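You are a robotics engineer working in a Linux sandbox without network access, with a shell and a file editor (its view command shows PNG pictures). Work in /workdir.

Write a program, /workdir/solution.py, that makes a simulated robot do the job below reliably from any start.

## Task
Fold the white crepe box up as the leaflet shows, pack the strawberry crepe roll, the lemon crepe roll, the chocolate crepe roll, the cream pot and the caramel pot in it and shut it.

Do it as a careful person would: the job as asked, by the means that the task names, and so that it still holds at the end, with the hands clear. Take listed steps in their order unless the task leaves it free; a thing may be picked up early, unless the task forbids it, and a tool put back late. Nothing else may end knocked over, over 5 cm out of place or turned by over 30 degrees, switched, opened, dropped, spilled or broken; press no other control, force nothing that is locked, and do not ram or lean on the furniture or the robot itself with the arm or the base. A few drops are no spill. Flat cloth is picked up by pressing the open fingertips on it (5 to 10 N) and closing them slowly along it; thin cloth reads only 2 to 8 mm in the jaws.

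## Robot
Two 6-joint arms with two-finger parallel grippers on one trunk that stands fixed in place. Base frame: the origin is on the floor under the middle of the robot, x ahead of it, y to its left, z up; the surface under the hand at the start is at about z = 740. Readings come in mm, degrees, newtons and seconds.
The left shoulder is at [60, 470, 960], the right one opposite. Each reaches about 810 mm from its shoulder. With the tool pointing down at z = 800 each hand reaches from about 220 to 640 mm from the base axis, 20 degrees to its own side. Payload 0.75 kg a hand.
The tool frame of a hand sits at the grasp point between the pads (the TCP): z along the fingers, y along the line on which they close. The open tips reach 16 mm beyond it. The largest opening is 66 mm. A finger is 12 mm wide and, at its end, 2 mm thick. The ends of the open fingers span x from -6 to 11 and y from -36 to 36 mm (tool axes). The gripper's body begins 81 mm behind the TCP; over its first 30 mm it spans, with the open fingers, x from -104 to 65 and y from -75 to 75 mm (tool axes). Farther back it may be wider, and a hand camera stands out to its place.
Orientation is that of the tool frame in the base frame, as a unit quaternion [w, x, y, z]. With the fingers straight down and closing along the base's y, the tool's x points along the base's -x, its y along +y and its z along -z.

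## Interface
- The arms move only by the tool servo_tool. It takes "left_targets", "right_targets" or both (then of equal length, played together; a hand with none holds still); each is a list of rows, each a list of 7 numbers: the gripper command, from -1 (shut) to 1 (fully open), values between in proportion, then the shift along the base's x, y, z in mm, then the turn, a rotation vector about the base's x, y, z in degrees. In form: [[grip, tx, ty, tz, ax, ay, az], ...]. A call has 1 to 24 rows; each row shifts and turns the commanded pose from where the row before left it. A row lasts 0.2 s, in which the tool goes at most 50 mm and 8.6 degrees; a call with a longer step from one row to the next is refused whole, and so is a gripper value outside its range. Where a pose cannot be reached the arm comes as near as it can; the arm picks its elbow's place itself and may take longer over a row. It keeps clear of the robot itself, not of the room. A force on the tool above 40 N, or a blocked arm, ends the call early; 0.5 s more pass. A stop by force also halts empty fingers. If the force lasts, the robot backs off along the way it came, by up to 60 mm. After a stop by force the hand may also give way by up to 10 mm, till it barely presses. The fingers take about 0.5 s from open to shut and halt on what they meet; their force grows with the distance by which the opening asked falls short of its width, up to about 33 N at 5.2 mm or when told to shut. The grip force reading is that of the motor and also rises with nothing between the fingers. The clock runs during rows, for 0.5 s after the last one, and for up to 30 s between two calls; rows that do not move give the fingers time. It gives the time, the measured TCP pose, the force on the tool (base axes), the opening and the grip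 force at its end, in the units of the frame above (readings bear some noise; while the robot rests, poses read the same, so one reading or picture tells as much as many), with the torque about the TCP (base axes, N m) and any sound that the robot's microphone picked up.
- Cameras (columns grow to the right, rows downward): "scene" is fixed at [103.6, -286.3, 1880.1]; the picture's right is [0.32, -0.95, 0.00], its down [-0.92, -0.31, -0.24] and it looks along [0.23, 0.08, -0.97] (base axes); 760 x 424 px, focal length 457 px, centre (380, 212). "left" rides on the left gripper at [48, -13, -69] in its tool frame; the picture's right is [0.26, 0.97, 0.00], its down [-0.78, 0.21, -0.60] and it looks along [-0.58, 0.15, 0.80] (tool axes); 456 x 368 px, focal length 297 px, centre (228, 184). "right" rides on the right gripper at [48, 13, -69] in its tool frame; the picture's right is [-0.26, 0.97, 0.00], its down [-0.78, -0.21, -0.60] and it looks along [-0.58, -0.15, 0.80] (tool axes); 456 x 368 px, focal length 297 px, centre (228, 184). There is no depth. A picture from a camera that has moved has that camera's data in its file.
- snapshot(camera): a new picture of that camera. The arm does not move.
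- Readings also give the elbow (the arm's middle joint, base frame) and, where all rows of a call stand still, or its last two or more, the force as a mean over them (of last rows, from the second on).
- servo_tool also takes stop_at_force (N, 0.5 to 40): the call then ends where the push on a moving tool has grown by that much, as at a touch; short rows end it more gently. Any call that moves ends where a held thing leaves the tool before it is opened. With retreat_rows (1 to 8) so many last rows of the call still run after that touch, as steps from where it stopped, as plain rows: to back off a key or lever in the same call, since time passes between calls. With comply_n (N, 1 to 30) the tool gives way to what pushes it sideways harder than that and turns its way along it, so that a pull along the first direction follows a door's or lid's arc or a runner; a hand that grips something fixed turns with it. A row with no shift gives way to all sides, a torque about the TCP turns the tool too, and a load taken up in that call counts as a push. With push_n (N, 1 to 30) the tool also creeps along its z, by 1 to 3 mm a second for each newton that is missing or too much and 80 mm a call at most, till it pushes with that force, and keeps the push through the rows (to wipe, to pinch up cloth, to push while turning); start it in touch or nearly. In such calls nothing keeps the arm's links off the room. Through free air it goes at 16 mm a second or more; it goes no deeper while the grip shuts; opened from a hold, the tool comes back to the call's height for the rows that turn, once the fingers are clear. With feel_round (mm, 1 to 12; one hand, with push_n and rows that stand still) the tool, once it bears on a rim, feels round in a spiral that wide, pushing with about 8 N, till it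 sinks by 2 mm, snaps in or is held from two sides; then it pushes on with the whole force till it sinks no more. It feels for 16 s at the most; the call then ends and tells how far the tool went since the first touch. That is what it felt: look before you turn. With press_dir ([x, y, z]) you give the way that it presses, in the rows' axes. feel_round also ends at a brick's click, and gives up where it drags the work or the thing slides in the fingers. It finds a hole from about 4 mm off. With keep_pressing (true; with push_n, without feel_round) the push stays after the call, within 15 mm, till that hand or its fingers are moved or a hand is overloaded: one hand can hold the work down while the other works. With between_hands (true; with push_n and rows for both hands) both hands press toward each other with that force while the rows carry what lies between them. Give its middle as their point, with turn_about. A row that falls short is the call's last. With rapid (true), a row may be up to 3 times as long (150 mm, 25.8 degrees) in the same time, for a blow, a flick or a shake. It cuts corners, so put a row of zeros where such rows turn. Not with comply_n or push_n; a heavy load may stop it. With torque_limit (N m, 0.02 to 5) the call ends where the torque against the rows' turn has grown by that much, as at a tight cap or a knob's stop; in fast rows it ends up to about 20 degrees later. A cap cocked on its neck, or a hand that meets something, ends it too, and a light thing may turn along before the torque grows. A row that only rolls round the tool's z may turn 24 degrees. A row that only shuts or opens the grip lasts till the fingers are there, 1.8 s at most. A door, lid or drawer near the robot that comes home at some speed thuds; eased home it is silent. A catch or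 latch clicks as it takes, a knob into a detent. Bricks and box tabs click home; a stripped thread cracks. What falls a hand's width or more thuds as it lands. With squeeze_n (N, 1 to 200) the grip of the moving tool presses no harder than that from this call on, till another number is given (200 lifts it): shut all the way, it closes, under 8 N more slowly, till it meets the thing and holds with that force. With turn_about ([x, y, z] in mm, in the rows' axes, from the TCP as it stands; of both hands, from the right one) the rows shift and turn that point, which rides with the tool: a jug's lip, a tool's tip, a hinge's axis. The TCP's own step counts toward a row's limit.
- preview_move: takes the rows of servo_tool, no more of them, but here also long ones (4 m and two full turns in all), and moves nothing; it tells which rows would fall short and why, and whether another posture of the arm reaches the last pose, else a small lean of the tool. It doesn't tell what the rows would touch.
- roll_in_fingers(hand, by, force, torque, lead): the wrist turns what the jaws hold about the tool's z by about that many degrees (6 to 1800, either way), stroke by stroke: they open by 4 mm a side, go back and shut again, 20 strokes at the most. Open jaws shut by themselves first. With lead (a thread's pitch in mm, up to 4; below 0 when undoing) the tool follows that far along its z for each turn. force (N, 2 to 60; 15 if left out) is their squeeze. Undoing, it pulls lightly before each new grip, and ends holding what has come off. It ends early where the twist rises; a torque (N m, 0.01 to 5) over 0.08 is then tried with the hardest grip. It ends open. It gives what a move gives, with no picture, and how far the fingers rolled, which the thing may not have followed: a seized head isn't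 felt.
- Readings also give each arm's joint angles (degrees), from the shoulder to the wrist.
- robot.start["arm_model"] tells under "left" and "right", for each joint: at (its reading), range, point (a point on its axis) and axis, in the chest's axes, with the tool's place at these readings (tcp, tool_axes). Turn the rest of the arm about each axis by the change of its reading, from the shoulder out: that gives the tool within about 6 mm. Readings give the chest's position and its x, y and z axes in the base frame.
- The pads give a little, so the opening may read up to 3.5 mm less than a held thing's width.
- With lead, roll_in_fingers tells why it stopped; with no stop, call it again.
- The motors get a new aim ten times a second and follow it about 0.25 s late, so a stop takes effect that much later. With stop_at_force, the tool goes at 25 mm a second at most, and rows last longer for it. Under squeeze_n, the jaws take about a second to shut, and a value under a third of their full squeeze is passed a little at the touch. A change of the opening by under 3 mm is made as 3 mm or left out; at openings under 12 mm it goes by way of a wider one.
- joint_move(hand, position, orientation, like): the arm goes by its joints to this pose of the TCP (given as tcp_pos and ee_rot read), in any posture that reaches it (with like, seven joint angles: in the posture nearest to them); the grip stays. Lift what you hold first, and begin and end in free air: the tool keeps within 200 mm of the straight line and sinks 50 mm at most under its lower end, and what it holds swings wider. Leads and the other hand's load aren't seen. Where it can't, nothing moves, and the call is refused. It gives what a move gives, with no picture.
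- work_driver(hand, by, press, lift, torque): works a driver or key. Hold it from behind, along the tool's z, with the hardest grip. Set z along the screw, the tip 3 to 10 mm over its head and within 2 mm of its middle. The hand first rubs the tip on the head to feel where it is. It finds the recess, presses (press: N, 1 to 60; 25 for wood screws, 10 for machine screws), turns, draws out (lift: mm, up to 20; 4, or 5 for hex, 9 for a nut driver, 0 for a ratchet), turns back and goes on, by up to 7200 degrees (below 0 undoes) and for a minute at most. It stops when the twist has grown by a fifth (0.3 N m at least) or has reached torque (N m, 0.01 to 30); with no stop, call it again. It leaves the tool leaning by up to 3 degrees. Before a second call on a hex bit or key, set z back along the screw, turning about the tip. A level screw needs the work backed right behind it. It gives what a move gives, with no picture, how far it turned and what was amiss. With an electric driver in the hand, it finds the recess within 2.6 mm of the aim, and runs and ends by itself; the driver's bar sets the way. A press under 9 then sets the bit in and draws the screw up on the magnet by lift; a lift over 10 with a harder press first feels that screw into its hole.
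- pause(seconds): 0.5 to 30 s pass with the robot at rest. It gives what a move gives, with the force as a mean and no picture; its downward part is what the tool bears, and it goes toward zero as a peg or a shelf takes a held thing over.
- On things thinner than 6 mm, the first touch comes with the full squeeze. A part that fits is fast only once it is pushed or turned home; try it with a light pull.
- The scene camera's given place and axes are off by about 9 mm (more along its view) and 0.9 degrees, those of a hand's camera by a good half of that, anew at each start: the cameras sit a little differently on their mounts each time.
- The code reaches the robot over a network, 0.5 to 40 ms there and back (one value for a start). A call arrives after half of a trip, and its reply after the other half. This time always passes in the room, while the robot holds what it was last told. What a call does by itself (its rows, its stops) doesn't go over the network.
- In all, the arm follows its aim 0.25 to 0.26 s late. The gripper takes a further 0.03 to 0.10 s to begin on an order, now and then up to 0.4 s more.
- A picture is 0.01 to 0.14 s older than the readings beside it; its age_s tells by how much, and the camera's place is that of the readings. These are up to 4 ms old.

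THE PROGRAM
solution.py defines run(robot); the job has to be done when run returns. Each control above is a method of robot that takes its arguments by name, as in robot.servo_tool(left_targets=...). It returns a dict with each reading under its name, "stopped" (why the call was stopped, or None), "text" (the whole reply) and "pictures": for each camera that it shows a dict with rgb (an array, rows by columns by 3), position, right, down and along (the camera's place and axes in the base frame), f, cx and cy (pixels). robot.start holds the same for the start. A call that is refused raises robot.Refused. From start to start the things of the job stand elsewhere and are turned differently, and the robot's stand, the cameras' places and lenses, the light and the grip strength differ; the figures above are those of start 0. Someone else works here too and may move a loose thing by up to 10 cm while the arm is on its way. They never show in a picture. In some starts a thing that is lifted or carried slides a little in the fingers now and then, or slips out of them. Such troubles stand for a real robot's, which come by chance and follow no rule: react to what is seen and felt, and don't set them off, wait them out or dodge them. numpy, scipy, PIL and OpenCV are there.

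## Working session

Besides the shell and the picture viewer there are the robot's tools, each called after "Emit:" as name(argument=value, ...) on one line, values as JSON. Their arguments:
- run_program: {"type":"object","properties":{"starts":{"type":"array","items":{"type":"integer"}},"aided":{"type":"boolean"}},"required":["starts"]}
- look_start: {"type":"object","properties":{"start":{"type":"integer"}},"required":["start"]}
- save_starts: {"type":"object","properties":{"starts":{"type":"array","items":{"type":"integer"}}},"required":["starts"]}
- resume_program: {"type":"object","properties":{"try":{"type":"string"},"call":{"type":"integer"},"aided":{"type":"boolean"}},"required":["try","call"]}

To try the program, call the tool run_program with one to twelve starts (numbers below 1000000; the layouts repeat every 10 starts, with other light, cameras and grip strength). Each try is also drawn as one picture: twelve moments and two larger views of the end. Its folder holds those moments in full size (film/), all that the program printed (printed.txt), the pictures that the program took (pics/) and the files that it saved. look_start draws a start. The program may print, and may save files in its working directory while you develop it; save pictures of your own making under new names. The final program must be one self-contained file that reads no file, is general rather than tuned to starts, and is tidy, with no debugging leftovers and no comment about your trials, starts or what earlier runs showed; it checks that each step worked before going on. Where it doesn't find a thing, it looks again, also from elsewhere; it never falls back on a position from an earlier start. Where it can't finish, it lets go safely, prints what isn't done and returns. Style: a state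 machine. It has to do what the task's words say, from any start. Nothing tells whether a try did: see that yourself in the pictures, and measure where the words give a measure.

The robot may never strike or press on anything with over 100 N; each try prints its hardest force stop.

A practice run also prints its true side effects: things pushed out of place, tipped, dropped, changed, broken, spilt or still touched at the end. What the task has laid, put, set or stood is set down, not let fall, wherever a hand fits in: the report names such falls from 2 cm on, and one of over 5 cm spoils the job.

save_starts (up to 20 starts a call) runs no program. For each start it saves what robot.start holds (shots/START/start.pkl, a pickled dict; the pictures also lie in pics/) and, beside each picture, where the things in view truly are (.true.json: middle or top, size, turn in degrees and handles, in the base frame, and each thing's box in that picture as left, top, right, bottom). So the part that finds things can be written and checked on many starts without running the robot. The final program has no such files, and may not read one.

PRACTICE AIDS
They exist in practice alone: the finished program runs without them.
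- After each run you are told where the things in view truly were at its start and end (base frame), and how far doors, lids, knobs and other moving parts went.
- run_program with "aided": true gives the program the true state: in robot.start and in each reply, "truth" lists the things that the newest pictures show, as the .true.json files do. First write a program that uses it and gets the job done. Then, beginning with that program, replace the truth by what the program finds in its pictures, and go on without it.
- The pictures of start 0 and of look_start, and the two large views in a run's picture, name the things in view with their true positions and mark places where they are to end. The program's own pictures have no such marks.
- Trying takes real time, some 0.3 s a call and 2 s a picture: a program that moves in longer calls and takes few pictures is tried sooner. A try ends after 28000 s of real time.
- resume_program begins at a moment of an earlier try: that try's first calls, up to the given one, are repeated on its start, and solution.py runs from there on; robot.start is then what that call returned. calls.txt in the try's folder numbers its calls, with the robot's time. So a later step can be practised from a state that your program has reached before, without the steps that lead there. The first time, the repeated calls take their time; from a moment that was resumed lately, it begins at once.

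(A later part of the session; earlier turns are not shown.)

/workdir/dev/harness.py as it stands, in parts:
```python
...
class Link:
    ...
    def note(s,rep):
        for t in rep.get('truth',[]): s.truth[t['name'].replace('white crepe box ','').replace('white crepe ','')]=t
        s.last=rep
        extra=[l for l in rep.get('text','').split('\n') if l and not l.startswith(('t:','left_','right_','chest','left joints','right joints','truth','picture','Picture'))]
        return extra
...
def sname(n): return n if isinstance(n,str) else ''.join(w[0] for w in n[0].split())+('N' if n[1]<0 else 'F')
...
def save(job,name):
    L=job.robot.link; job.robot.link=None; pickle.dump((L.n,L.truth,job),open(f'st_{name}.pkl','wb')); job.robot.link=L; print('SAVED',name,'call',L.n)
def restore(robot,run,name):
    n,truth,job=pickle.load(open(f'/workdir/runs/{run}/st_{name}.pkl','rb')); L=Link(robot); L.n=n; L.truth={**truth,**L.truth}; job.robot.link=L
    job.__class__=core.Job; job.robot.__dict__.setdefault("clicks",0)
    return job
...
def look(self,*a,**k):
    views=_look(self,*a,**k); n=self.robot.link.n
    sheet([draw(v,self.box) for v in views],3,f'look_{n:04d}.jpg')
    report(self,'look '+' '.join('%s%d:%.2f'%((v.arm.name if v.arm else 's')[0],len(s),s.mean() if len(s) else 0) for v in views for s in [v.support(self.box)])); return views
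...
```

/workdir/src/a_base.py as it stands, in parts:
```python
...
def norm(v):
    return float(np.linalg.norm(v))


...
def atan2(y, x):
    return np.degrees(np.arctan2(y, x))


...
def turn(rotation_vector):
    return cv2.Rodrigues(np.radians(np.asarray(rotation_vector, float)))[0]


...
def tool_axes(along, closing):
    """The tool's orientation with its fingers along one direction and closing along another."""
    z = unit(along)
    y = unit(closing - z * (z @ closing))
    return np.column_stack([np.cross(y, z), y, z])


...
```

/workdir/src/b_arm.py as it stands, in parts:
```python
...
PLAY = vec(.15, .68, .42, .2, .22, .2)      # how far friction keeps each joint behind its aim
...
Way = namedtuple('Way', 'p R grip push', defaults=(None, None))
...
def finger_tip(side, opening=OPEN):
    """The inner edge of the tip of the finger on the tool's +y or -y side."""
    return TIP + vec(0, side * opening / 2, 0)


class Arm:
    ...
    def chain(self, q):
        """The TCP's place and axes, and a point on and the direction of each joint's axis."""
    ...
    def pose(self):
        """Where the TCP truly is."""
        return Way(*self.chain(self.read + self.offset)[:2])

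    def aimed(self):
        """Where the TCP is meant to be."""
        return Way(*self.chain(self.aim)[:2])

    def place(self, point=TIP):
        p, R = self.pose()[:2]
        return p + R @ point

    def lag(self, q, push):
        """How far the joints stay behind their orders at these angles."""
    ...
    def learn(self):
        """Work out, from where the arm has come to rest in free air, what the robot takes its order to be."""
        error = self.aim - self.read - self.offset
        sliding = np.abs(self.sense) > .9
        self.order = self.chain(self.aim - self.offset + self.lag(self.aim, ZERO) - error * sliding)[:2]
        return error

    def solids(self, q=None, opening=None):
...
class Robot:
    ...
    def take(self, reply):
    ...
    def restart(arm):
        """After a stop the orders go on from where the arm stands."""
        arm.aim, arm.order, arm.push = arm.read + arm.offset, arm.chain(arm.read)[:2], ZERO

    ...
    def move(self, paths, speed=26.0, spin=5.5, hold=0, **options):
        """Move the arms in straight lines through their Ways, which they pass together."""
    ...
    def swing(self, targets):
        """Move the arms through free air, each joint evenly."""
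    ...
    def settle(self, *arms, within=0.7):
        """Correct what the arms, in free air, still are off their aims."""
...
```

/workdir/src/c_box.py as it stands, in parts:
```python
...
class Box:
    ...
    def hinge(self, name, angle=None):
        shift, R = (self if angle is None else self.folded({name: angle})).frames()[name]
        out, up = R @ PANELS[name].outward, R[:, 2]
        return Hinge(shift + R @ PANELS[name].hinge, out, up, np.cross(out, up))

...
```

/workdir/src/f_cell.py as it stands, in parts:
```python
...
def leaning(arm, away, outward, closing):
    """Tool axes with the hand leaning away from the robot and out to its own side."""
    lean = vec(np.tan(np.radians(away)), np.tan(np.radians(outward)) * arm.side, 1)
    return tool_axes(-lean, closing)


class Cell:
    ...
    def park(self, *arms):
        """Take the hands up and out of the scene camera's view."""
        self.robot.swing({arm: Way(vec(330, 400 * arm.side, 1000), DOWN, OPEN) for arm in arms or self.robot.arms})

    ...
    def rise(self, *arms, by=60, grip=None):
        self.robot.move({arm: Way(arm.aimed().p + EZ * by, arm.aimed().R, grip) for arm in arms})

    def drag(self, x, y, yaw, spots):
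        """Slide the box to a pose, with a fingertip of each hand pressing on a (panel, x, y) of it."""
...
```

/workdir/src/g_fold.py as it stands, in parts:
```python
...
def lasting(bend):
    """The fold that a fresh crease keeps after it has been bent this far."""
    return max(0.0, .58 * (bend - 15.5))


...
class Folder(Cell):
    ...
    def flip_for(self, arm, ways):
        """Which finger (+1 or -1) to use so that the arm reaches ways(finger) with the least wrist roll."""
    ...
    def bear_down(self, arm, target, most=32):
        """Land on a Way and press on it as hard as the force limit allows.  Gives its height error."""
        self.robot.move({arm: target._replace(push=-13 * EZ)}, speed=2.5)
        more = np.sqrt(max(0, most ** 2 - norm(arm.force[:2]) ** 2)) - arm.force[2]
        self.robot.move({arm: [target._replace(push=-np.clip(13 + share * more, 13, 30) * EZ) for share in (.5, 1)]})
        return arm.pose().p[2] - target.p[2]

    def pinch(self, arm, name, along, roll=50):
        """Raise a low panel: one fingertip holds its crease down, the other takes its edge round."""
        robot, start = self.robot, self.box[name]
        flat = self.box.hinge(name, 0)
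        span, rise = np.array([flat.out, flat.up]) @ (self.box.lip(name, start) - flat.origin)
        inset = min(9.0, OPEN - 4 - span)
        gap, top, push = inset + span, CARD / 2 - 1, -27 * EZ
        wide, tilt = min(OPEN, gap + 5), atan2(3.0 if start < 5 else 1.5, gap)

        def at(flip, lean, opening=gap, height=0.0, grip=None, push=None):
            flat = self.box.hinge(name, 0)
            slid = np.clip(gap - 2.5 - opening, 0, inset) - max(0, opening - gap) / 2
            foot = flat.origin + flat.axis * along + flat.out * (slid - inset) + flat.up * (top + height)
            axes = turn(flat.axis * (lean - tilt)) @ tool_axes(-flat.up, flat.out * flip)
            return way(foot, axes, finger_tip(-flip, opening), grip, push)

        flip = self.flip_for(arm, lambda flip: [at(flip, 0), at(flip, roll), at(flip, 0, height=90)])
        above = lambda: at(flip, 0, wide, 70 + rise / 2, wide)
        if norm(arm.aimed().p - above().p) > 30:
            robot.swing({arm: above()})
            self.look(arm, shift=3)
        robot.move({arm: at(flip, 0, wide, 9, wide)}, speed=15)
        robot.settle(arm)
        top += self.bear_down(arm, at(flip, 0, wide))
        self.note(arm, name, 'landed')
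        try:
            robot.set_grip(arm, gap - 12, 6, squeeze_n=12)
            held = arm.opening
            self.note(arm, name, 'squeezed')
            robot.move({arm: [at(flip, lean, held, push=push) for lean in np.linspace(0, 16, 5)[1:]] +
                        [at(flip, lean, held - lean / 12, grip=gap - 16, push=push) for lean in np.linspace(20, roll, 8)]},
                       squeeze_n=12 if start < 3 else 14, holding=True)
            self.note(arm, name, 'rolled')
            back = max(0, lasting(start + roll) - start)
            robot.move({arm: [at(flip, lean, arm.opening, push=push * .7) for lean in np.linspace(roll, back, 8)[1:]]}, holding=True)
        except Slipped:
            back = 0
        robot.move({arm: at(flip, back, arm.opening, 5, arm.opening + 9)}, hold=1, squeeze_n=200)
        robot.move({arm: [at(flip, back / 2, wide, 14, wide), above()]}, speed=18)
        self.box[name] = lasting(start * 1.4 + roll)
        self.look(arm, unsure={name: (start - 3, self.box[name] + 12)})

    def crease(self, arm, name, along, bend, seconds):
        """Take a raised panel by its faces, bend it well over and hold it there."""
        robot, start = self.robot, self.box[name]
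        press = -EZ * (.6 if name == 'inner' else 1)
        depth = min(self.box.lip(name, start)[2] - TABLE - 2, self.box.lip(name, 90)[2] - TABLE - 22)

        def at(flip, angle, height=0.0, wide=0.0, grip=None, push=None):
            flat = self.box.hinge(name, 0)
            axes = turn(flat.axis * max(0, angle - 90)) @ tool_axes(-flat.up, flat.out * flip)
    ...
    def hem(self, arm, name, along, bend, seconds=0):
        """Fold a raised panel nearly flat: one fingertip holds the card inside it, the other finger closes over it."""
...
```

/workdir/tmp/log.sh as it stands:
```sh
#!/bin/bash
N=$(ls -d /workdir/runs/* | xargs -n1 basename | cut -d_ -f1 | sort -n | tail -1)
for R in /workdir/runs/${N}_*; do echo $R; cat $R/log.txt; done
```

Emit:
resume_program(try="077_start3", call=281, aided=true)

```text
start 3: the program ran to its end; ended at 570 s after 27 calls; force stops 2, the hardest at 59 N; side effects: none; picture: runs/079_start3/film.png
truly, at the start (base frame, mm): white crepe box middle [446.0, 94.0, 741.0], turned -174.0 degrees; strawberry crepe roll middle [510.0, 460.0, 750.0], turned 2.0 degrees; white crepe box inside top [446.0, 93.0, 743.0], turned -174.0 degrees; lemon crepe roll middle [376.0, 347.0, 750.0], turned 18.0 degrees; chocolate crepe roll middle [641.0, -338.0, 750.0], turned 161.0 degrees; cream pot middle [482.0, -394.0, 750.0], turned 10.0 degrees; caramel pot middle [545.0, -498.0, 750.0], turned -169.0 degrees; white crepe box right side middle [319.0, 81.0, 741.0], turned to 0.0 degrees (shut 90.0, open 0.0); white crepe box right back ear middle [332.0, -51.0, 741.0], turned to 0.0 degrees (shut 90.0, open 0.0); white crepe box right lid wing middle [356.0, -181.0, 741.0], turned to 0.0 degrees (shut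 90.0, open 0.0); white crepe box right front ear middle [305.0, 213.0, 741.0], turned to -0.0 degrees (shut 90.0, open 0.0); white crepe box back wall middle [460.0, -38.0, 741.0], turned to -0.0 degrees (shut 90.0, open 0.0); white crepe box front wall middle [433.0, 227.0, 741.0], turned to -0.0 degrees (shut 90.0, open 0.0); white crepe box lid middle [473.0, -166.0, 741.0], turned to 0.0 degrees (shut 90.0, open 0.0); white crepe box wall top middle [430.0, 257.0, 741.0], turned to -0.0 degrees (shut 90.0, open 0.0); white crepe box inner wall middle [427.0, 286.0, 741.0], turned to 0.0 degrees (shut 90.0, open 0.0)
truly, at the end (base frame, mm): white crepe box middle [388.0, 12.0, 742.0], turned 179.0 degrees; strawberry crepe roll middle [510.0, 460.0, 750.0], turned 2.0 degrees; white crepe box inside top [388.0, 11.0, 743.0], turned 179.0 degrees; lemon crepe roll middle [366.0, 381.0, 750.0], turned 0.0 degrees; chocolate crepe roll middle [641.0, -338.0, 750.0], turned 161.0 degrees; cream pot middle [488.0, -395.0, 750.0], turned 8.0 degrees; caramel pot middle [545.0, -498.0, 750.0], turned -169.0 degrees; white crepe box lid middle [382.0, -249.0, 741.0], turned to 0.1 degrees (shut 90.0, open 0.0); white crepe box lid flap middle [379.0, -372.0, 742.0], turned to 0.1 degrees (shut 90.0, open 0.0); white crepe box right lid wing middle [264.0, -250.0, 742.0], turned to 0.1 degrees (shut 90.0, open 0.0); white crepe box left lid wing middle [500.0, -255.0, 742.0], turned to 0.4 degrees (shut 90.0, open 0.0); white crepe box wall top middle [391.0, 116.0, 795.0], turned to 81.1 degrees (shut 90.0, open 0.0); white crepe box front wall middle [391.0, 119.0, 768.0], turned to 89.5 degrees (shut 90.0, open 0.0); white crepe box inner wall middle [391.0, 112.0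, 769.0], turned to 98.1 degrees (shut 90.0, open 0.0); white crepe box back wall middle [385.0, -121.0, 742.0], turned to -0.1 degrees (shut 90.0, open 0.0); white crepe box right back ear middle [313.0, -91.0, 769.0], turned to 85.7 degrees (shut 90.0, open 0.0)
truly, parts that move: white crepe box right side turns from 90 (shut) to 0 (open) degrees: 0 at the start, 0 to 88.8 on the way, 88.8 at the end; white crepe box right back ear turns from 90 (shut) to 0 (open) degrees: 0 at the start, 0 to 85.7 on the way, 85.7 at the end; white crepe box right lid wing turns from 90 (shut) to 0 (open) degrees: 0 at the start, 0 to 0.1 on the way, 0.1 at the end; white crepe box right front ear turns from 90 (shut) to 0 (open) degrees: -0 at the start, -0 to 89.6 on the way, 89.6 at the end; white crepe box back wall turns from 90 (shut) to 0 (open) degrees: -0 at the start, -1.4 to -0 on the way, -0.1 at the end; white crepe box front wall turns from 90 (shut) to 0 (open) degrees: -0 at the start, -0 to 89.5 on the way, 89.5 at the end; white crepe box lid turns from 90 (shut) to 0 (open) degrees: 0 at the start, 0 to 0.1 on the way, 0.1 at the end; white crepe box wall top turns from 90 (shut) to 0 (open) degrees: -0 at the start, -0 to 81.1 on the way, 81.1 at the end
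```

```bash
cd /workdir; tmp/log.sh
```

```text
/workdir/runs/079_start3
first l [ 6.2 -2.3 10. ] [ 0.8 -0.   0.1] r [-4.8 -1.3 -6.4] [-0.   0.2 -0.1]
first l [-4.8 -0.9 -4.5] [0.2 0.8 0.2] r [ 1.2 -2.1  0.5] [-0.2 -0.2  0.3]
second l [-0.7  0.4 -1.4] [ 0.3  0.4 -0. ] r [ 0.5 -0.2 -1. ] [ 0.1  0.2 -0.3]
second l [-0.5  1.7 -1.5] [-0.3  0.2  0.3] r [-0.8  1.2 -1. ] [-0.2  0.2  0.3]
!! 287 ['stops so far: 1, the hardest at 54 N', 'stopped in row 8 (left hand): the force on the tool passed its limit at 54 N (the readings are from after the stop); the commanded pose is now the measured one']
the move was stopped: stopped in row 8 (left hand): the force on the tool passed its limit at 54 N (the readings are from after the stop); the commanded pose is now the measured one
   [303.9 330.1 757.6] [ 379.1 -299.2  848.9] [ 0.2 -4.3  4.4] [ 2.5 -0.1  0.6]
!! 288 ['stops so far: 1, the hardest at 54 N']
   [305.7 333.1 757.4] [ 379.  -299.2  848.9] [ 0.  -0.2  1.8] [1.5 0.7 1. ]
!! 289 ['stops so far: 1, the hardest at 54 N']
!! 290 ['stops so far: 1, the hardest at 54 N']
force L only l [3.8 3.9 0.2] [ 0.4 -0.5 -0.5] r [ 1.  -1.2  0.2] [0.1 0.4 0. ]
!! 291 ['stops so far: 1, the hardest at 54 N']
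force L only l [ 1.3  0.  -0. ] [0.2 0.3 0.1] r [-0.1  0.5 -0.9] [-0.1  0.2 -0.3]
!! 292 ['stops so far: 1, the hardest at 54 N']
!! 293 ['stops so far: 2, the hardest at 59 N', 'stopped in row 6 (left hand): the force on the tool passed its limit at 59 N (the readings are from after the stop); the commanded pose is now the measured one']
the move was stopped: stopped in row 6 (left hand): the force on the tool passed its limit at 59 N (the readings are from after the stop); the commanded pose is now the measured one
   [298.  337.2 756.2] [ 378.9 -298.7  848.6] [0.7 1.5 2.7] [2.  0.3 0.2]
!! 294 ['stops so far: 2, the hardest at 59 N']
   [298.  337.2 756.2] [ 378.8 -298.7  848.6] [-0.9  0.7  3.4] [2.2 0.5 0.7]
!! 295 ['stops so far: 2, the hardest at 59 N']
!! 296 ['stops so far: 2, the hardest at 59 N']
force both l [ 2.2 -3.1  0.8] [ 0.2 -0.6 -0.7] r [3.4 0.6 2.2] [-0.1 -0.5  0.3]
!! 297 ['stops so far: 2, the hardest at 59 N']
force both l [ 0.2  3.7 -0.9] [0.2 0.6 0.2] r [1.1 1.5 3.5] [ 0.1 -0.5  0. ]
!! 298 ['stops so far: 2, the hardest at 59 N']
!! 299 ['stops so far: 2, the hardest at 59 N', "stopped in row 6 (left hand): the force on the tool changed by as much as was asked; the commanded pose now lies on the row's line, as far along as the tool got"]
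the move was stopped: stopped in row 6 (left hand): the force on the tool changed by as much as was asked; the commanded pose now lies on the row's line, as far along as the tool got
   [303.6 334.8 756.1] [ 380.6 -298.7  853.2] [-0.6 -0.1  1.4] [1.4 0.2 0.8]
!! 300 ['stops so far: 2, the hardest at 59 N']
   [303.6 334.7 756.2] [ 380.7 -298.6  852.9] [-3.   0.3  2.1] [ 0.9  0.  -0.1]
!! 301 ['stops so far: 2, the hardest at 59 N']
!! 302 ['stops so far: 2, the hardest at 59 N']
touch l [ 6.4 -0.9  2.6] [ 0.5 -0.6 -0.8] r [0.6 0.4 0.3] [ 0.2  0.  -0.3]
!! 303 ['stops so far: 2, the hardest at 59 N']
touch l [-0.9 -0.5 -2.9] [-0.1  0.6  0. ] r [1.3 1.  0.3] [-0.5 -0.3  0.1]
!! 304 ['stops so far: 2, the hardest at 59 N', "stopped in row 1 (left hand): the force on the tool changed by as much as was asked; the commanded pose now lies on the row's line, as far along as the tool got"]
the move was stopped: stopped in row 1 (left hand): the force on the tool changed by as much as was asked; the commanded pose now lies on the row's line, as far along as the tool got
   [379.8 299.4 848.5] [ 381.3 -299.1  850. ] [2.9 0.3 2.7] [-0.3  0.  -0.6]
!! 305 ['stops so far: 2, the hardest at 59 N']
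   [380.  299.5 847.7] [ 381.3 -299.1  850. ] [ 4.4 -0.9  1.4] [-0.4 -0.3 -0.2]
!! 306 ['stops so far: 2, the hardest at 59 N']
!! 307 ['stops so far: 2, the hardest at 59 N']
air l [ 2.2 -0.2  2. ] [ 0.3 -1.5 -0.1] r [-1.2 -0.1 -3. ] [ 0.3  0.1 -0. ]
!! 308 ['stops so far: 2, the hardest at 59 N']
air l [-1.4  1.1  1.5] [ 0.2  0.2 -0. ] r [0.5 1.1 0.7] [-0.7  0.2 -0.1]
```

```bash
cd /workdir; python3 - <<'E'
s=open('src/b_arm.py').read()
s=s.replace('''        sliding = np.abs(self.sense) > .9
        self.order = self.chain(self.aim - self.offset + self.lag(self.aim, ZERO) - error * sliding)[:2]
        return error
''','''        stuck = np.abs(self.sense) < .9
        share = stuck * (np.clip(self.sense + error / PLAY, -1, 1) - self.sense) * PLAY
        self.order = self.chain(self.aim - self.offset + self.lag(self.aim, ZERO) - error + share)[:2]
        return error
''')
open('src/b_arm.py','w').write(s)
h=open('dev/harness.py').read()
h=h.replace("'truth','picture','Picture'","'truth','picture','Picture','stops so far'")
open('dev/harness.py','w').write(h)
E
cat > solution.py <<'E'
import sys; sys.path.insert(0,'/workdir/dev')
from harness import *
@experiment
def run(robot):
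    j=restore(robot,'077_start3','latched'); r=j.robot; L,R=r.arms; box=j.box
    r.swing({a:Way(vec(400,300*a.side,920),leaning(a,10,20,EY),0) for a in r.arms})
    j.drag(410,90,0,{L:('base',0,10),R:('lid',0,-260)}); j.park(L); j.look('scene',R,shift=10); save(j,'placed3')
    w=('wing',NEAR)
    for _ in range(4):
        if j.box[w]>27: break
        j.pinch(R,w,-30)
    save(j,'wpinched')
    j.hem(R,w,-30,168); save(j,'whem')
E
```

```text
(no output)
```

Emit:
resume_program(try="077_start3", call=281, aided=true)

```text
start 3: the program ran to its end; ended at 609 s after 47 calls; force stops 0; side effects: none; picture: runs/080_start3/film.png
truly, at the start (base frame, mm): white crepe box middle [446.0, 94.0, 741.0], turned -174.0 degrees; strawberry crepe roll middle [510.0, 460.0, 750.0], turned 2.0 degrees; white crepe box inside top [446.0, 93.0, 743.0], turned -174.0 degrees; lemon crepe roll middle [376.0, 347.0, 750.0], turned 18.0 degrees; chocolate crepe roll middle [641.0, -338.0, 750.0], turned 161.0 degrees; cream pot middle [482.0, -394.0, 750.0], turned 10.0 degrees; caramel pot middle [545.0, -498.0, 750.0], turned -169.0 degrees; white crepe box right side middle [319.0, 81.0, 741.0], turned to 0.0 degrees (shut 90.0, open 0.0); white crepe box right back ear middle [332.0, -51.0, 741.0], turned to 0.0 degrees (shut 90.0, open 0.0); white crepe box right lid wing middle [356.0, -181.0, 741.0], turned to 0.0 degrees (shut 90.0, open 0.0); white crepe box right front ear middle [305.0, 213.0, 741.0], turned to -0.0 degrees (shut 90.0, open 0.0); white crepe box back wall middle [460.0, -38.0, 741.0], turned to -0.0 degrees (shut 90.0, open 0.0); white crepe box front wall middle [433.0, 227.0, 741.0], turned to -0.0 degrees (shut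 90.0, open 0.0); white crepe box lid middle [473.0, -166.0, 741.0], turned to 0.0 degrees (shut 90.0, open 0.0); white crepe box wall top middle [430.0, 257.0, 741.0], turned to -0.0 degrees (shut 90.0, open 0.0); white crepe box inner wall middle [427.0, 286.0, 741.0], turned to 0.0 degrees (shut 90.0, open 0.0)
truly, at the end (base frame, mm): white crepe box middle [425.0, 96.0, 742.0], turned -180.0 degrees; strawberry crepe roll middle [510.0, 460.0, 750.0], turned 2.0 degrees; white crepe box inside top [425.0, 94.0, 743.0], turned -180.0 degrees; lemon crepe roll middle [366.0, 381.0, 750.0], turned 0.0 degrees; chocolate crepe roll middle [641.0, -338.0, 750.0], turned 161.0 degrees; cream pot middle [488.0, -395.0, 750.0], turned 8.0 degrees; caramel pot middle [545.0, -498.0, 750.0], turned -169.0 degrees; white crepe box right lid wing middle [326.0, -169.0, 762.0], turned to 82.8 degrees (shut 90.0, open 0.0); white crepe box lid middle [425.0, -165.0, 741.0], turned to 0.0 degrees (shut 90.0, open 0.0); white crepe box lid flap middle [426.0, -289.0, 742.0], turned to 0.2 degrees (shut 90.0, open 0.0); white crepe box right back ear middle [352.0, -9.0, 769.0], turned to 85.6 degrees (shut 90.0, open 0.0); white crepe box back wall middle [425.0, -37.0, 742.0], turned to -0.0 degrees (shut 90.0, open 0.0); white crepe box left lid wing middle [544.0, -169.0, 742.0], turned to 0.4 degrees (shut 90.0, open 0.0); white crepe box left back ear middle [498.0, -11.0, 769.0], turned to 82.8 degrees (shut 90.0, open 0.0); white crepe box right side middle [323.0, 96.0, 768.0], turned to 88.7 degrees (shut 90.0, open 0.0); white crepe box wall top middle [425.0, 200.0, 795.0], turned to 80.9 degrees (shut 90.0, open 0.0)
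truly, parts that move: white crepe box right side turns from 90 (shut) to 0 (open) degrees: 0 at the start, 0 to 88.8 on the way, 88.7 at the end; white crepe box right back ear turns from 90 (shut) to 0 (open) degrees: 0 at the start, 0 to 85.7 on the way, 85.6 at the end; white crepe box right lid wing turns from 90 (shut) to 0 (open) degrees: 0 at the start, 0 to 154.5 on the way, 82.8 at the end; white crepe box right front ear turns from 90 (shut) to 0 (open) degrees: -0 at the start, -0 to 89.6 on the way, 89.6 at the end; white crepe box back wall turns from 90 (shut) to 0 (open) degrees: -0 at the start, -1.4 to -0 on the way, -0 at the end; white crepe box front wall turns from 90 (shut) to 0 (open) degrees: -0 at the start, -0 to 89.5 on the way, 89.5 at the end; white crepe box lid turns from 90 (shut) to 0 (open) degrees: 0 at the start, 0 to 0.1 on the way, 0 at the end; white crepe box wall top turns from 90 (shut) to 0 (open) degrees: -0 at the start, -0 to 81.1 on the way, 80.9 at the end
```

```bash
cd /workdir; tmp/log.sh | cut -c1-250
```

```text
/workdir/runs/080_start3
[291 t541] look s277:0.88 r42:0.88 box [422.7  90.8  -1. ] [421.0, 91.0, 741.0] 179.0  front=91/90 rim=81/81 inner=98/98 sN=86/89 feN=90/90 beN=88/86 sF=105/89 feF=90/90 beF=86/83
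SAVED placed3 call 291
[293 t544] look r72:0.52 box [422.7  89.   -1.3] [421.0, 91.0, 741.0] 179.0  front=91/90 rim=81/81 inner=98/98 sN=86/89 feN=90/90 beN=88/86 sF=105/89 feF=90/90 beF=86/83
[298] landed r at [ 304.3 -199.6  741.1] err [ 2.6 -1.2  0.5] F [-4.1 -4.5 27.8] ex [  0.4   2.6 -25.3] op 57.0 wN=0.5
[299] squeezed r at [ 304.5 -199.6  740.9] err [ 2.9 -1.2  0.4] F [-5.  -4.2 28.4] ex [  0.2   2.6 -24.4] op 56.3 wN=0.5
[300] rolled r at [ 306.3 -197.8  759.9] err [-3.7  0.7 -1.8] F [-9.7 -5.4 19.5] ex [  4.2   2.5 -24.6] op 41.6 wN=51.4
[304 t565] look r74:0.63 box [421.7  91.3  -0.2] [419.0, 94.0, 742.0] 180.0  front=91/90 rim=81/81 inner=98/98 sN=84/89 feN=90/90 beN=89/86 wN=21/20 sF=105/89 feF=90/90 beF=86/83
[308] landed r at [ 306.1 -201.2  741.8] err [-1.4 -2.8  0.5] F [-5.7 -4.7 29.8] ex [  2.3   3.  -20.3] op 53.4 wN=20.4
[309] squeezed r at [ 309.  -201.2  741.8] err [ 1.5 -2.9  0.4] F [-2.4 -3.1 28.5] ex [  0.1   2.  -19.2] op 47.4 wN=20.5
[310] rolled r at [ 313.8 -199.9  758.6] err [-0.  -1.5 -0.1] F [-7.5 -5.1 25.1] ex [  3.4   4.3 -27.5] op 37.4 wN=72.9
[314 t585] look r78:0.60 box [420.9  91.2   0. ] [419.0, 93.0, 742.0] 180.0  front=91/90 rim=81/81 inner=98/98 sN=81/89 feN=90/90 beN=88/86 wN=33/34 sF=105/89 feF=90/90 beF=86/83
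SAVED wpinched call 314
[316 t587] look r106:0.54 box [421.4  91.7  -0.1] [419.0, 93.0, 742.0] 180.0  front=91/90 rim=82/81 inner=99/98 sN=84/89 feN=90/90 beN=89/86 wN=33/34 sF=105/89 feF=90/90 beF=86/83
[320] landed inset 23 bend 157 r at [ 313.1 -199.4  742.9] err [-1.3 -1.3  0.7] F [-5.7 -5.  23.6] ex [  5.9   6.5 -25.1] op 64.6 wN=33.5
[321] hem 60 r at [ 322.3 -199.1  743. ] err [-3.  -1.   0.8] F [-8.5 -7.8 24. ] ex [  7.7   7.1 -29.5] op 44.8 wN=53.3
[322] hem 90 r at [ 328.5 -198.6  748.6] err [-2.3 -0.5  0.7] F [-6.8 -4.8 22. ] ex [  3.4   2.8 -20.9] op 33.6 wN=86.3
[323] hem 130 r at [ 335.2 -198.1  749.3] err [-5.5  0.1  0.7] F [-9.6 -7.  22. ] ex [  7.4   5.3 -27.9] op 16.6 wN=124.9
[324] hem 157 r at [ 338.9 -197.7  746.2] err [-5.9  0.4  0.9] F [-10.   -5.8  20.5] ex [  5.9   3.7 -24.6] op 6.4 wN=154.5
[325] flat r at [ 339.1 -197.7  746.1] err [-5.8  0.4  1. ] F [-12.5  -5.8  20.1] ex [  6.7   4.4 -25.8] op 6.4 wN=154.5
[328 t609] look r90:0.70 box [427.3  94.8   0.2] [425.0, 96.0, 742.0] -180.0  front=91/90 rim=82/81 inner=99/98 sN=86/89 feN=90/90 beN=89/86 wN=83/83 sF=105/89 feF=90/90 beF=86/83
SAVED whem call 328
```

```bash
cd /workdir; cat > solution.py <<'E'
import sys; sys.path.insert(0,'/workdir/dev')
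from harness import *
@experiment
def run(robot):
    j=restore(robot,'080_start3','whem'); r=j.robot; L,R=r.arms; box=j.box
    t0=time.time()
    box['side',FAR]=89
    j.hem(R,('wing',NEAR),-30,176)
    for w,along in ((('wing',FAR),30),('flap',0)):
        for _ in range(3):
            if j.box[w]>15: break
            j.pinch(R,w,along)
        j.hem(R,w,along,176)
        j.hem(R,w,along,176,10 if w=='flap' else 0); save(j,sname(w))
        print('real',time.time()-t0)
E
```

```text
(no output)
```

Emit:
resume_program(try="080_start3", call=328, aided=true)

```text
start 3: the program ran to its end; ended at 732 s after 60 calls; force stops 1, the hardest at 46 N; side effects: takeaway left dust is still touched; picture: runs/081_start3/film.png
truly, at the start (base frame, mm): white crepe box middle [446.0, 94.0, 741.0], turned -174.0 degrees; strawberry crepe roll middle [510.0, 460.0, 750.0], turned 2.0 degrees; white crepe box inside top [446.0, 93.0, 743.0], turned -174.0 degrees; lemon crepe roll middle [376.0, 347.0, 750.0], turned 18.0 degrees; chocolate crepe roll middle [641.0, -338.0, 750.0], turned 161.0 degrees; cream pot middle [482.0, -394.0, 750.0], turned 10.0 degrees; caramel pot middle [545.0, -498.0, 750.0], turned -169.0 degrees; white crepe box right side middle [319.0, 81.0, 741.0], turned to 0.0 degrees (shut 90.0, open 0.0); white crepe box right back ear middle [332.0, -51.0, 741.0], turned to 0.0 degrees (shut 90.0, open 0.0); white crepe box right lid wing middle [356.0, -181.0, 741.0], turned to 0.0 degrees (shut 90.0, open 0.0); white crepe box right front ear middle [305.0, 213.0, 741.0], turned to -0.0 degrees (shut 90.0, open 0.0); white crepe box back wall middle [460.0, -38.0, 741.0], turned to -0.0 degrees (shut 90.0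, open 0.0); white crepe box front wall middle [433.0, 227.0, 741.0], turned to -0.0 degrees (shut 90.0, open 0.0); white crepe box lid middle [473.0, -166.0, 741.0], turned to 0.0 degrees (shut 90.0, open 0.0); white crepe box wall top middle [430.0, 257.0, 741.0], turned to -0.0 degrees (shut 90.0, open 0.0); white crepe box inner wall middle [427.0, 286.0, 741.0], turned to 0.0 degrees (shut 90.0, open 0.0)
truly, at the end (base frame, mm): white crepe box middle [414.0, 98.0, 742.0], turned 179.0 degrees; strawberry crepe roll middle [510.0, 460.0, 750.0], turned 2.0 degrees; white crepe box inside top [414.0, 96.0, 743.0], turned 179.0 degrees; lemon crepe roll middle [366.0, 381.0, 750.0], turned 0.0 degrees; chocolate crepe roll middle [641.0, -338.0, 750.0], turned 161.0 degrees; cream pot middle [488.0, -395.0, 750.0], turned 8.0 degrees; caramel pot middle [545.0, -498.0, 750.0], turned -169.0 degrees; white crepe box left lid wing middle [511.0, -169.0, 762.0], turned to 76.1 degrees (shut 90.0, open 0.0); white crepe box lid middle [409.0, -164.0, 742.0], turned to -0.0 degrees (shut 90.0, open 0.0); white crepe box lid flap middle [407.0, -287.0, 742.0], turned to 0.5 degrees (shut 90.0, open 0.0); white crepe box left back ear middle [485.0, -11.0, 769.0], turned to 82.7 degrees (shut 90.0, open 0.0); white crepe box back wall middle [412.0, -36.0, 742.0], turned to -0.0 degrees (shut 90.0, open 0.0); white crepe box right lid wing middle [314.0, -165.0, 763.0], turned to 94.8 degrees (shut 90.0, open 0.0); white crepe box right back ear middle [339.0, -7.0, 769.0], turned to 85.3 degrees (shut 90.0, open 0.0); white crepe box left side middle [516.0, 96.0, 768.0], turned to 88.7 degrees (shut 90.0, open 0.0); white crepe box wall top middle [416.0, 201.0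, 795.0], turned to 80.7 degrees (shut 90.0, open 0.0)
truly, parts that move: white crepe box right side turns from 90 (shut) to 0 (open) degrees: 0 at the start, 0 to 88.8 on the way, 88.7 at the end; white crepe box right back ear turns from 90 (shut) to 0 (open) degrees: 0 at the start, 0 to 85.7 on the way, 85.3 at the end; white crepe box right lid wing turns from 90 (shut) to 0 (open) degrees: 0 at the start, 0 to 166.9 on the way, 94.8 at the end; white crepe box right front ear turns from 90 (shut) to 0 (open) degrees: -0 at the start, -0 to 89.6 on the way, 89.6 at the end; white crepe box back wall turns from 90 (shut) to 0 (open) degrees: -0 at the start, -1.4 to -0 on the way, -0 at the end; white crepe box front wall turns from 90 (shut) to 0 (open) degrees: -0 at the start, -0 to 89.5 on the way, 89.5 at the end; white crepe box lid turns from 90 (shut) to 0 (open) degrees: 0 at the start, 0 to 0.1 on the way, -0 at the end; white crepe box wall top turns from 90 (shut) to 0 (open) degrees: -0 at the start, -0 to 81.1 on the way, 80.7 at the end
ABORTED
```

```bash
cd /workdir; tmp/log.sh | cut -c1-250
```

```text
/workdir/runs/081_start3
[330 t610] look r108:0.67 box [427.4  93.6   0.3] [425.0, 96.0, 742.0] -180.0  front=91/90 rim=82/81 inner=99/98 sN=86/89 feN=90/90 beN=90/86 wN=83/83 sF=89/89 feF=90/90 beF=84/83
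[334] landed inset 43 bend 176 r at [ 344.  -197.5  742.6] err [-0.6 -0.7  0.4] F [-1.4 -0.5 20.2] ex [  0.4   0.2 -12.8] op 61.4 wN=82.8
[335] hem 90 r at [ 350.1 -196.9  745. ] err [-2.3 -0.2  0.4] F [-8.2 -5.9 19.5] ex [  2.3   1.3 -16.8] op 45.4 wN=88.3
[336] hem 130 r at [ 361.  -196.1  754.2] err [-2.4  0.6  1.4] F [-9.3 -4.8 20.5] ex [ -0.8  -1.4 -15.7] op 31.4 wN=132.2
[337] hem 176 r at [ 371.3 -194.2  747.6] err [-3.4  2.4  4.4] F [-14.4  -6.8  12.4] ex [  5.4   2.8 -11.8] op 6.4 wN=166.8
[338] flat r at [ 371.4 -194.1  747.6] err [-3.5  2.5  4.6] F [-13.7  -6.3  11.9] ex [  5.4   2.8 -11.9] op 6.4 wN=166.9
[341 t631] look r121:0.62 box [429.9  94.    1.2] [428.0, 97.0, 742.0] -179.0  front=91/90 rim=82/81 inner=99/98 sN=85/89 feN=90/90 beN=91/86 wN=88/95 sF=88/89 feF=90/90 beF=85/83
[343 t633] look r69:0.72 box [430.6  96.8   1.5] [428.0, 97.0, 742.0] -179.0  front=91/90 rim=82/81 inner=99/98 sN=85/89 feN=90/90 beN=91/86 wN=88/95 sF=86/89 feF=90/90 beF=86/83
[348] landed r at [ 554.6 -189.8  740.8] err [1.8 0.2 0.3] F [-10.1  -5.8   7. ] ex [ -0.4  -0.2 -10.2] op 57.0 wF=0.3
[349] squeezed r at [ 555.  -190.3  741.1] err [ 2.2 -0.2  0.5] F [-11.4  -6.1   7.8] ex [  3.2   2.1 -14.9] op 41.9 wF=1.4
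[350] rolled r at [ 545.8 -191.5  755.2] err [-2.8 -1.3 -1. ] F [-4.7 -1.  28.4] ex [ 14.8   8.6 -26.5] op 34.6 wF=0.1
[354 t653] look r67:0.76 box [429.7  96.7   0.7] [427.0, 98.0, 742.0] -179.0  front=91/90 rim=82/81 inner=99/98 sN=85/89 feN=90/90 beN=91/86 wN=88/95 sF=84/89 feF=90/90 beF=87/83 wF=5/0
[359] landed r at [ 548.2 -191.4  740.7] err [0.4 0.4 0.2] F [-14.1  -8.3  15.9] ex [  8.5   4.9 -19.6] op 56.6 wF=0.2
[360] squeezed r at [ 550.  -191.1  740.7] err [2.3 0.7 0.2] F [ 5.8  2.2 13.7] ex [  5.5   3.3 -18.5] op 50.2 wF=0.3
[361] rolled r at [ 537.9 -193.3  755.5] err [-3.3 -1.3 -3.6] F [-8.  -3.1 32.1] ex [ 20.5  11.7 -30.3] op 36.5 wF=5.2
[365 t673] look r68:0.74 box [427.6  96.2   1. ] [425.0, 97.0, 741.0] -179.0  front=91/90 rim=82/81 inner=99/98 sN=85/89 feN=90/90 beN=91/86 wN=88/95 sF=85/89 feF=90/90 beF=88/83 wF=8/5
[370] landed r at [ 543.9 -192.9  741.2] err [-3.  -1.1 -0.2] F [-1.  -2.4 30.7] ex [  1.9   1.  -25.9] op 57.6 wF=5.1
[371] squeezed r at [ 543.6 -192.9  741.1] err [-3.3 -1.1 -0.3] F [ 4.4  1.2 31.7] ex [  2.    1.1 -25.9] op 57.0 wF=5.0
[372] rolled r at [ 536.4 -194.8  759.3] err [-1.7 -2.9 -2.4] F [ 4.6  1.5 24.2] ex [  4.2   2.6 -30.5] op 41.3 wF=52.3
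[376 t694] look r67:0.79 box [421.8  95.7   1. ] [419.0, 96.0, 742.0] -179.0  front=91/90 rim=82/81 inner=99/98 sN=85/89 feN=90/90 beN=91/85 wN=88/95 sF=84/89 feF=90/90 beF=87/83 wF=18/18
[378 t696] look r116:0.69 box [421.4  95.8   1. ] [419.0, 96.0, 742.0] -179.0  front=90/90 rim=83/81 inner=100/98 sN=85/89 feN=90/90 beN=91/85 wN=88/95 sF=86/89 feF=90/90 beF=88/83 wF=18/18
[382] landed inset 19 bend 153 r at [ 535.4 -192.5  741.8] err [-2.3 -0.4 -0.4] F [-11.7  -7.4  22.8] ex [ 10.2   5.6 -22. ] op 65.9 wF=18.2
[383] hem 60 r at [ 529.9 -194.6  742.4] err [ 5.5 -2.2  0.2] F [14.1  6.1 11.1] ex [  2.1   2.4 -23. ] op 41.6 wF=26.3
[384] hem 90 r at [ 526.4 -195.8  750. ] err [ 7.2 -3.3  2.9] F [11.7  5.6 12.8] ex [ -4.   -0.6 -17.9] op 35.8 wF=47.8
[385] hem 130 r at [ 520.3 -195.6  758.6] err [10.1 -2.9 11.2] F [ 0.5 -3.  30.5] ex [ 22.   16.  -33.8] op 31.7 wF=76.1
[386] hem 153 r at [ 518.1 -195.3  759.8] err [11.1 -2.6 14.8] F [-2.4 -4.2 35.9] ex [ 20.3  14.7 -45.3] op 31.4 wF=83.8
[387] flat r at [ 518.2 -195.2  759.7] err [11.3 -2.5 14.9] F [-2.9 -4.8 35.8] ex [ 19.2  14.1 -44.7] op 31.4 wF=83.9
!! 388 ['stopped in row 2 (right hand): the force on the tool passed its limit at 46 N (the readings are from after the stop); the commanded pose is now the measured one']

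         ~^^^^^^^
  File "solution.py", line 13, in run
    j.hem(R,w,along,176)
    ~~~~~^^^^^^^^^^^^^^^
  File "/workdir/src/g_fold.py", line 152, in hem
    robot.move({arm: [at(flip, angle, 0, 2, -8 * EZ) for angle in np.linspace(bend, 75, 12)]}, squeeze_n=200)
    ~~~~~~~~~~^^^^^^^^^^^^^^^^^^^^^^^^^^^^^^^^^^^^^^^^^^^^^^^^^^^^^^^^^^^^^^^^^^^^^^^^^^^^^^^^^^^^^^^^^^^^^^^
  File "/workdir/src/b_arm.py", line 238, in move
    self.play({arm: path + path[-1:] * hold for arm, path in steps.items()}, **options)
    ~~~~~~~~~^^^^^^^^^^^^^^^^^^^^^^^^^^^^^^^^^^^^^^^^^^^^^^^^^^^^^^^^^^^^^^^^^^^^^^^^^^
  File "/workdir/src/b_arm.py", line 212, in play
    raise Trouble(f'the move was stopped: {why}')
core.Trouble: the move was stopped: stopped in row 2 (right hand): the force on the tool passed its limit at 46 N (the readings are from after the stop); the commanded pose is now the measured one
```

```bash
cd /workdir; cat > solution.py <<'E'
import sys; sys.path.insert(0,'/workdir/dev')
from harness import *
@experiment
def run(robot):
    j=restore(robot,'080_start3','whem'); r=j.robot; L,R=r.arms; box=j.box
    r.take(robot.start); r.restart(R); R.sense[:]=0; R.grip=R.opening
    box['side',FAR]=89; box['wing',NEAR]=95; box.pose[:2]=429,95; box.pose[5]=1
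    t0=time.time()
    j.rise(R,by=30)
    j.drag(370,90,0,{L:('base',0,10),R:('lid',0,-260)}); j.park(L); j.look('scene',R,shift=10)
    for w,along in ((('wing',FAR),30),('flap',0)):
        for _ in range(4):
            if j.box[w]>27: break
            j.pinch(R,w,along)
        j.hem(R,w,along,176)
        j.hem(R,w,along,176,10 if w=='flap' else 0); save(j,sname(w))
        print('real',time.time()-t0)
E
```

```text
(no output)
```

Emit:
resume_program(try="081_start3", call=341, aided=true)

```text
start 3: the program ran to its end; ended at 666 s after 20 calls; force stops 1, the hardest at 40 N; side effects: none; picture: runs/082_start3/film.png
truly, at the start (base frame, mm): white crepe box middle [446.0, 94.0, 741.0], turned -174.0 degrees; strawberry crepe roll middle [510.0, 460.0, 750.0], turned 2.0 degrees; white crepe box inside top [446.0, 93.0, 743.0], turned -174.0 degrees; lemon crepe roll middle [376.0, 347.0, 750.0], turned 18.0 degrees; chocolate crepe roll middle [641.0, -338.0, 750.0], turned 161.0 degrees; cream pot middle [482.0, -394.0, 750.0], turned 10.0 degrees; caramel pot middle [545.0, -498.0, 750.0], turned -169.0 degrees; white crepe box right side middle [319.0, 81.0, 741.0], turned to 0.0 degrees (shut 90.0, open 0.0); white crepe box right back ear middle [332.0, -51.0, 741.0], turned to 0.0 degrees (shut 90.0, open 0.0); white crepe box right lid wing middle [356.0, -181.0, 741.0], turned to 0.0 degrees (shut 90.0, open 0.0); white crepe box right front ear middle [305.0, 213.0, 741.0], turned to -0.0 degrees (shut 90.0, open 0.0); white crepe box back wall middle [460.0, -38.0, 741.0], turned to -0.0 degrees (shut 90.0, open 0.0); white crepe box front wall middle [433.0, 227.0, 741.0], turned to -0.0 degrees (shut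 90.0, open 0.0); white crepe box lid middle [473.0, -166.0, 741.0], turned to 0.0 degrees (shut 90.0, open 0.0); white crepe box wall top middle [430.0, 257.0, 741.0], turned to -0.0 degrees (shut 90.0, open 0.0); white crepe box inner wall middle [427.0, 286.0, 741.0], turned to 0.0 degrees (shut 90.0, open 0.0)
truly, at the end (base frame, mm): white crepe box middle [374.0, 92.0, 742.0], turned -177.0 degrees; strawberry crepe roll middle [510.0, 460.0, 750.0], turned 2.0 degrees; white crepe box inside top [374.0, 90.0, 743.0], turned -177.0 degrees; lemon crepe roll middle [366.0, 381.0, 750.0], turned 0.0 degrees; chocolate crepe roll middle [641.0, -338.0, 750.0], turned 161.0 degrees; cream pot middle [488.0, -395.0, 750.0], turned 8.0 degrees; caramel pot middle [545.0, -498.0, 750.0], turned -169.0 degrees; white crepe box left lid wing middle [507.0, -166.0, 742.0], turned to 0.3 degrees (shut 90.0, open 0.0); white crepe box lid middle [389.0, -169.0, 741.0], turned to 0.0 degrees (shut 90.0, open 0.0); white crepe box lid flap middle [396.0, -292.0, 742.0], turned to 0.3 degrees (shut 90.0, open 0.0); white crepe box back wall middle [382.0, -41.0, 742.0], turned to -0.0 degrees (shut 90.0, open 0.0); white crepe box left back ear middle [453.0, -10.0, 769.0], turned to 82.8 degrees (shut 90.0, open 0.0); white crepe box right lid wing middle [294.0, -178.0, 763.0], turned to 95.2 degrees (shut 90.0, open 0.0); white crepe box right back ear middle [308.0, -17.0, 769.0], turned to 85.5 degrees (shut 90.0, open 0.0); white crepe box left side middle [476.0, 98.0, 768.0], turned to 88.7 degrees (shut 90.0, open 0.0); white crepe box wall top middle [369.0, 195.0, 795.0], turned to 80.9 degrees (shut 90.0, open 0.0)
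truly, parts that move: white crepe box right side turns from 90 (shut) to 0 (open) degrees: 0 at the start, 0 to 88.7 on the way, 88.7 at the end; white crepe box right back ear turns from 90 (shut) to 0 (open) degrees: 0 at the start, 0 to 85.6 on the way, 85.5 at the end; white crepe box right lid wing turns from 90 (shut) to 0 (open) degrees: 0 at the start, 0 to 166.9 on the way, 95.2 at the end; white crepe box right front ear turns from 90 (shut) to 0 (open) degrees: -0 at the start, -0 to -0 on the way, -0 at the end; white crepe box back wall turns from 90 (shut) to 0 (open) degrees: -0 at the start, -0.1 to -0 on the way, -0 at the end; white crepe box front wall turns from 90 (shut) to 0 (open) degrees: -0 at the start, -0 to 89.5 on the way, 89.5 at the end; white crepe box lid turns from 90 (shut) to 0 (open) degrees: 0 at the start, 0 to 0 on the way, 0 at the end; white crepe box wall top turns from 90 (shut) to 0 (open) degrees: -0 at the start, -0 to 80.9 on the way, 80.9 at the end
ABORTED
```

```bash
cd /workdir; tmp/log.sh | cut -c1-250
```

```text
/workdir/runs/082_start3
[338 t646] look s281:0.60 r43:0.98 box [377.5  91.6   2.7] [374.0, 93.0, 742.0] -178.0  front=92/90 rim=82/81 inner=99/98 sN=84/89 feN=90/90 beN=91/86 wN=95/95 sF=91/89 feF=90/90 beF=85/83
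[340 t650] look r65:0.72 box [376.8  91.7   2.8] [374.0, 93.0, 742.0] -178.0  front=92/90 rim=82/81 inner=99/98 sN=84/89 feN=90/90 beN=91/86 wN=95/95 sF=91/89 feF=90/90 beF=86/83
[345] landed r at [ 502.7 -193.2  740.9] err [-2.7 -1.   0.3] F [-11.9  -7.   30.9] ex [  2.2   1.1 -20. ] op 56.6 wF=-0.1
[346] squeezed r at [ 504.8 -192.9  740.5] err [-0.6 -0.7 -0.1] F [ 5.1  1.9 30.7] ex [ -0.7  -0.4 -18.8] op 51.8 wF=0.1
[347] rolled r at [ 491.7 -194.2  754.9] err [-6.2 -1.6 -5. ] F [-5.8 -2.5 29.8] ex [ 20.8  12.3 -32.9] op 33.9 wF=0.2
!! 348 ['stopped in row 3 (right hand): the force on the tool passed its limit at 40 N (the readings are from after the stop); the commanded pose is now the measured one']
lution.py", line 14, in run
    j.pinch(R,w,along)
    ~~~~~~~^^^^^^^^^^^
  File "/workdir/src/g_fold.py", line 72, in pinch
    robot.move({arm: [at(flip, lean, arm.opening, push=push * .7) for lean in np.linspace(roll, back, 8)[1:]]}, holding=True)
    ~~~~~~~~~~^^^^^^^^^^^^^^^^^^^^^^^^^^^^^^^^^^^^^^^^^^^^^^^^^^^^^^^^^^^^^^^^^^^^^^^^^^^^^^^^^^^^^^^^^^^^^^^^^^^^^^^^^^^^^^^
  File "/workdir/src/b_arm.py", line 238, in move
    self.play({arm: path + path[-1:] * hold for arm, path in steps.items()}, **options)
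    ~~~~~~~~~^^^^^^^^^^^^^^^^^^^^^^^^^^^^^^^^^^^^^^^^^^^^^^^^^^^^^^^^^^^^^^^^^^^^^^^^^^
  File "/workdir/src/b_arm.py", line 212, in play
    raise Trouble(f'the move was stopped: {why}')
core.Trouble: the move was stopped: stopped in row 3 (right hand): the force on the tool passed its limit at 40 N (the readings are from after the stop); the commanded pose is now the measured one
```

```bash
cd /workdir; python3 - <<'E'
s=open('src/g_fold.py').read()
i=s.index("    def pinch("); k=s.index("    def crease(")
new='''    def pinch(self, arm, name, along, roll=50):
        """Raise a low panel: one fingertip holds its crease down, the other takes its edge round."""
        robot, start = self.robot, self.box[name]
        flat = self.box.hinge(name, 0)
        span, rise = np.array([flat.out, flat.up]) @ (self.box.lip(name, start) - flat.origin)
        inset = min(10.0, OPEN - 5 - span)
        gap, top, push = inset + span, CARD / 2 - 1, -27 * EZ
        wide, hover = gap + 5, np.clip(.45 * (rise + CARD / 2), .7, 6)
        tilt = atan2(CARD - hover, wide)

        def at(flip, lean, opening=gap, height=0.0, grip=None, push=None):
            flat = self.box.hinge(name, 0)
            slid = np.clip(gap - 2.5 - opening, 0, inset)
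            foot = flat.origin + flat.axis * along + flat.out * (slid - inset) + flat.up * (top + height)
            axes = turn(flat.axis * (lean - tilt)) @ tool_axes(-flat.up, flat.out * flip)
            return way(foot, axes, finger_tip(-flip, opening), grip, push)

        flip = self.flip_for(arm, lambda flip: [at(flip, 0), at(flip, roll), at(flip, 0, height=90)])
        above = lambda: at(flip, 0, wide, 70 + rise / 2, wide)
        if norm(arm.aimed().p - above().p) > 30:
            robot.swing({arm: above()})
            self.look(arm, shift=3)
        robot.move({arm: at(flip, 0, wide, 9, wide)}, speed=15)
        robot.settle(arm)
        if hover < 2.5:
            # Rock the hand from one fingertip to the other, to feel the tilt at which both are down.
            robot.move({arm: at(flip, 2.5, wide, push=-18 * EZ)}, speed=2.5)
            inner = arm.place(finger_tip(-flip, wide))[2]
            self.note(arm, name, 'foot')
            robot.move({arm: at(flip, -2.5, wide, 2, push=-18 * EZ)}, spin=2)
            outer = arm.place(finger_tip(flip, wide))[2]
            self.note(arm, name, 'outer')
            tilt = atan2(inner - outer - hover, wide)
            print('   heights', round(inner, 1), round(outer, 1), 'tilt', round(tilt, 1))
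            robot.move({arm: at(flip, 0, wide, 3)})
        top += self.bear_down(arm, at(flip, 0, wide))
        self.note(arm, name, 'landed %.1f %.1f' % (arm.place(finger_tip(-flip, wide))[2], arm.place(finger_tip(flip, wide))[2]))
        try:
            robot.move({arm: at(flip, 0, grip=gap - 12, push=arm.push)}, speed=1.3, hold=4, squeeze_n=12)
            held = arm.opening
            self.note(arm, name, 'squeezed gap %.1f' % gap)
            robot.move({arm: [at(flip, lean, held, push=push) for lean in np.linspace(0, 16, 5)[1:]] +
                        [at(flip, lean, held - lean / 12, grip=gap - 16, push=push) for lean in np.linspace(20, roll, 8)]},
                       squeeze_n=12 if start < 3 else 14, holding=True)
            self.note(arm, name, 'rolled')
            back = max(0, lasting(start + roll) - start)
            robot.move({arm: [at(flip, lean, arm.opening, push=push * .5) for lean in np.linspace(roll, back, 8)[1:]]}, holding=True)
        except Slipped:
            back = 0
        robot.move({arm: at(flip, back, arm.opening, 5, arm.opening + 9)}, hold=1, squeeze_n=200)
        robot.move({arm: [at(flip, back / 2, wide, 14, wide), above()]}, speed=18)
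        self.box[name] = lasting(start * 1.4 + roll)
        self.look(arm, unsure={name: (start - 3, self.box[name] + 12)})

'''
s=s[:i]+new+s[k:]
open('src/g_fold.py','w').write(s)
E
cat > solution.py <<'E'
import sys; sys.path.insert(0,'/workdir/dev')
from harness import *
@experiment
def run(robot):
    j=restore(robot,'080_start3','whem'); r=j.robot; L,R=r.arms; box=j.box
    r.link.n=351; r.take(robot.start); r.restart(R); r.restart(L); R.sense[:]=0; R.grip=R.opening
    box['side',FAR]=89; box['wing',NEAR]=95; box.pose[:2]=376,92; box.pose[5]=2.7
    t0=time.time()
    r.swing({R:Way(vec(450,-250,900),DOWN,OPEN)})
    for w,along in ((('wing',FAR),30),('flap',0)):
        for _ in range(4):
            if j.box[w]>27: break
            j.pinch(R,w,along)
        j.hem(R,w,along,176)
        j.hem(R,w,along,176,10 if w=='flap' else 0); save(j,sname(w))
        print('real',time.time()-t0)
E
tail -25 runs/082_start3/calls.txt | head -16
```

```text
337 622.9 s servo_tool
338 624.3 s servo_tool
339 628.9 s servo_tool
340 630.9 s servo_tool
341 630.9 s snapshot
342 631.9 s servo_tool
343 635.2 s servo_tool
344 636.4 s servo_tool
345 637.7 s servo_tool
346 640.3 s servo_tool
347 641.6 s servo_tool
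348 643.0 s servo_tool
349 645.7 s servo_tool
350 645.8 s snapshot
351 645.8 s snapshot
352 649.5 s servo_tool
```

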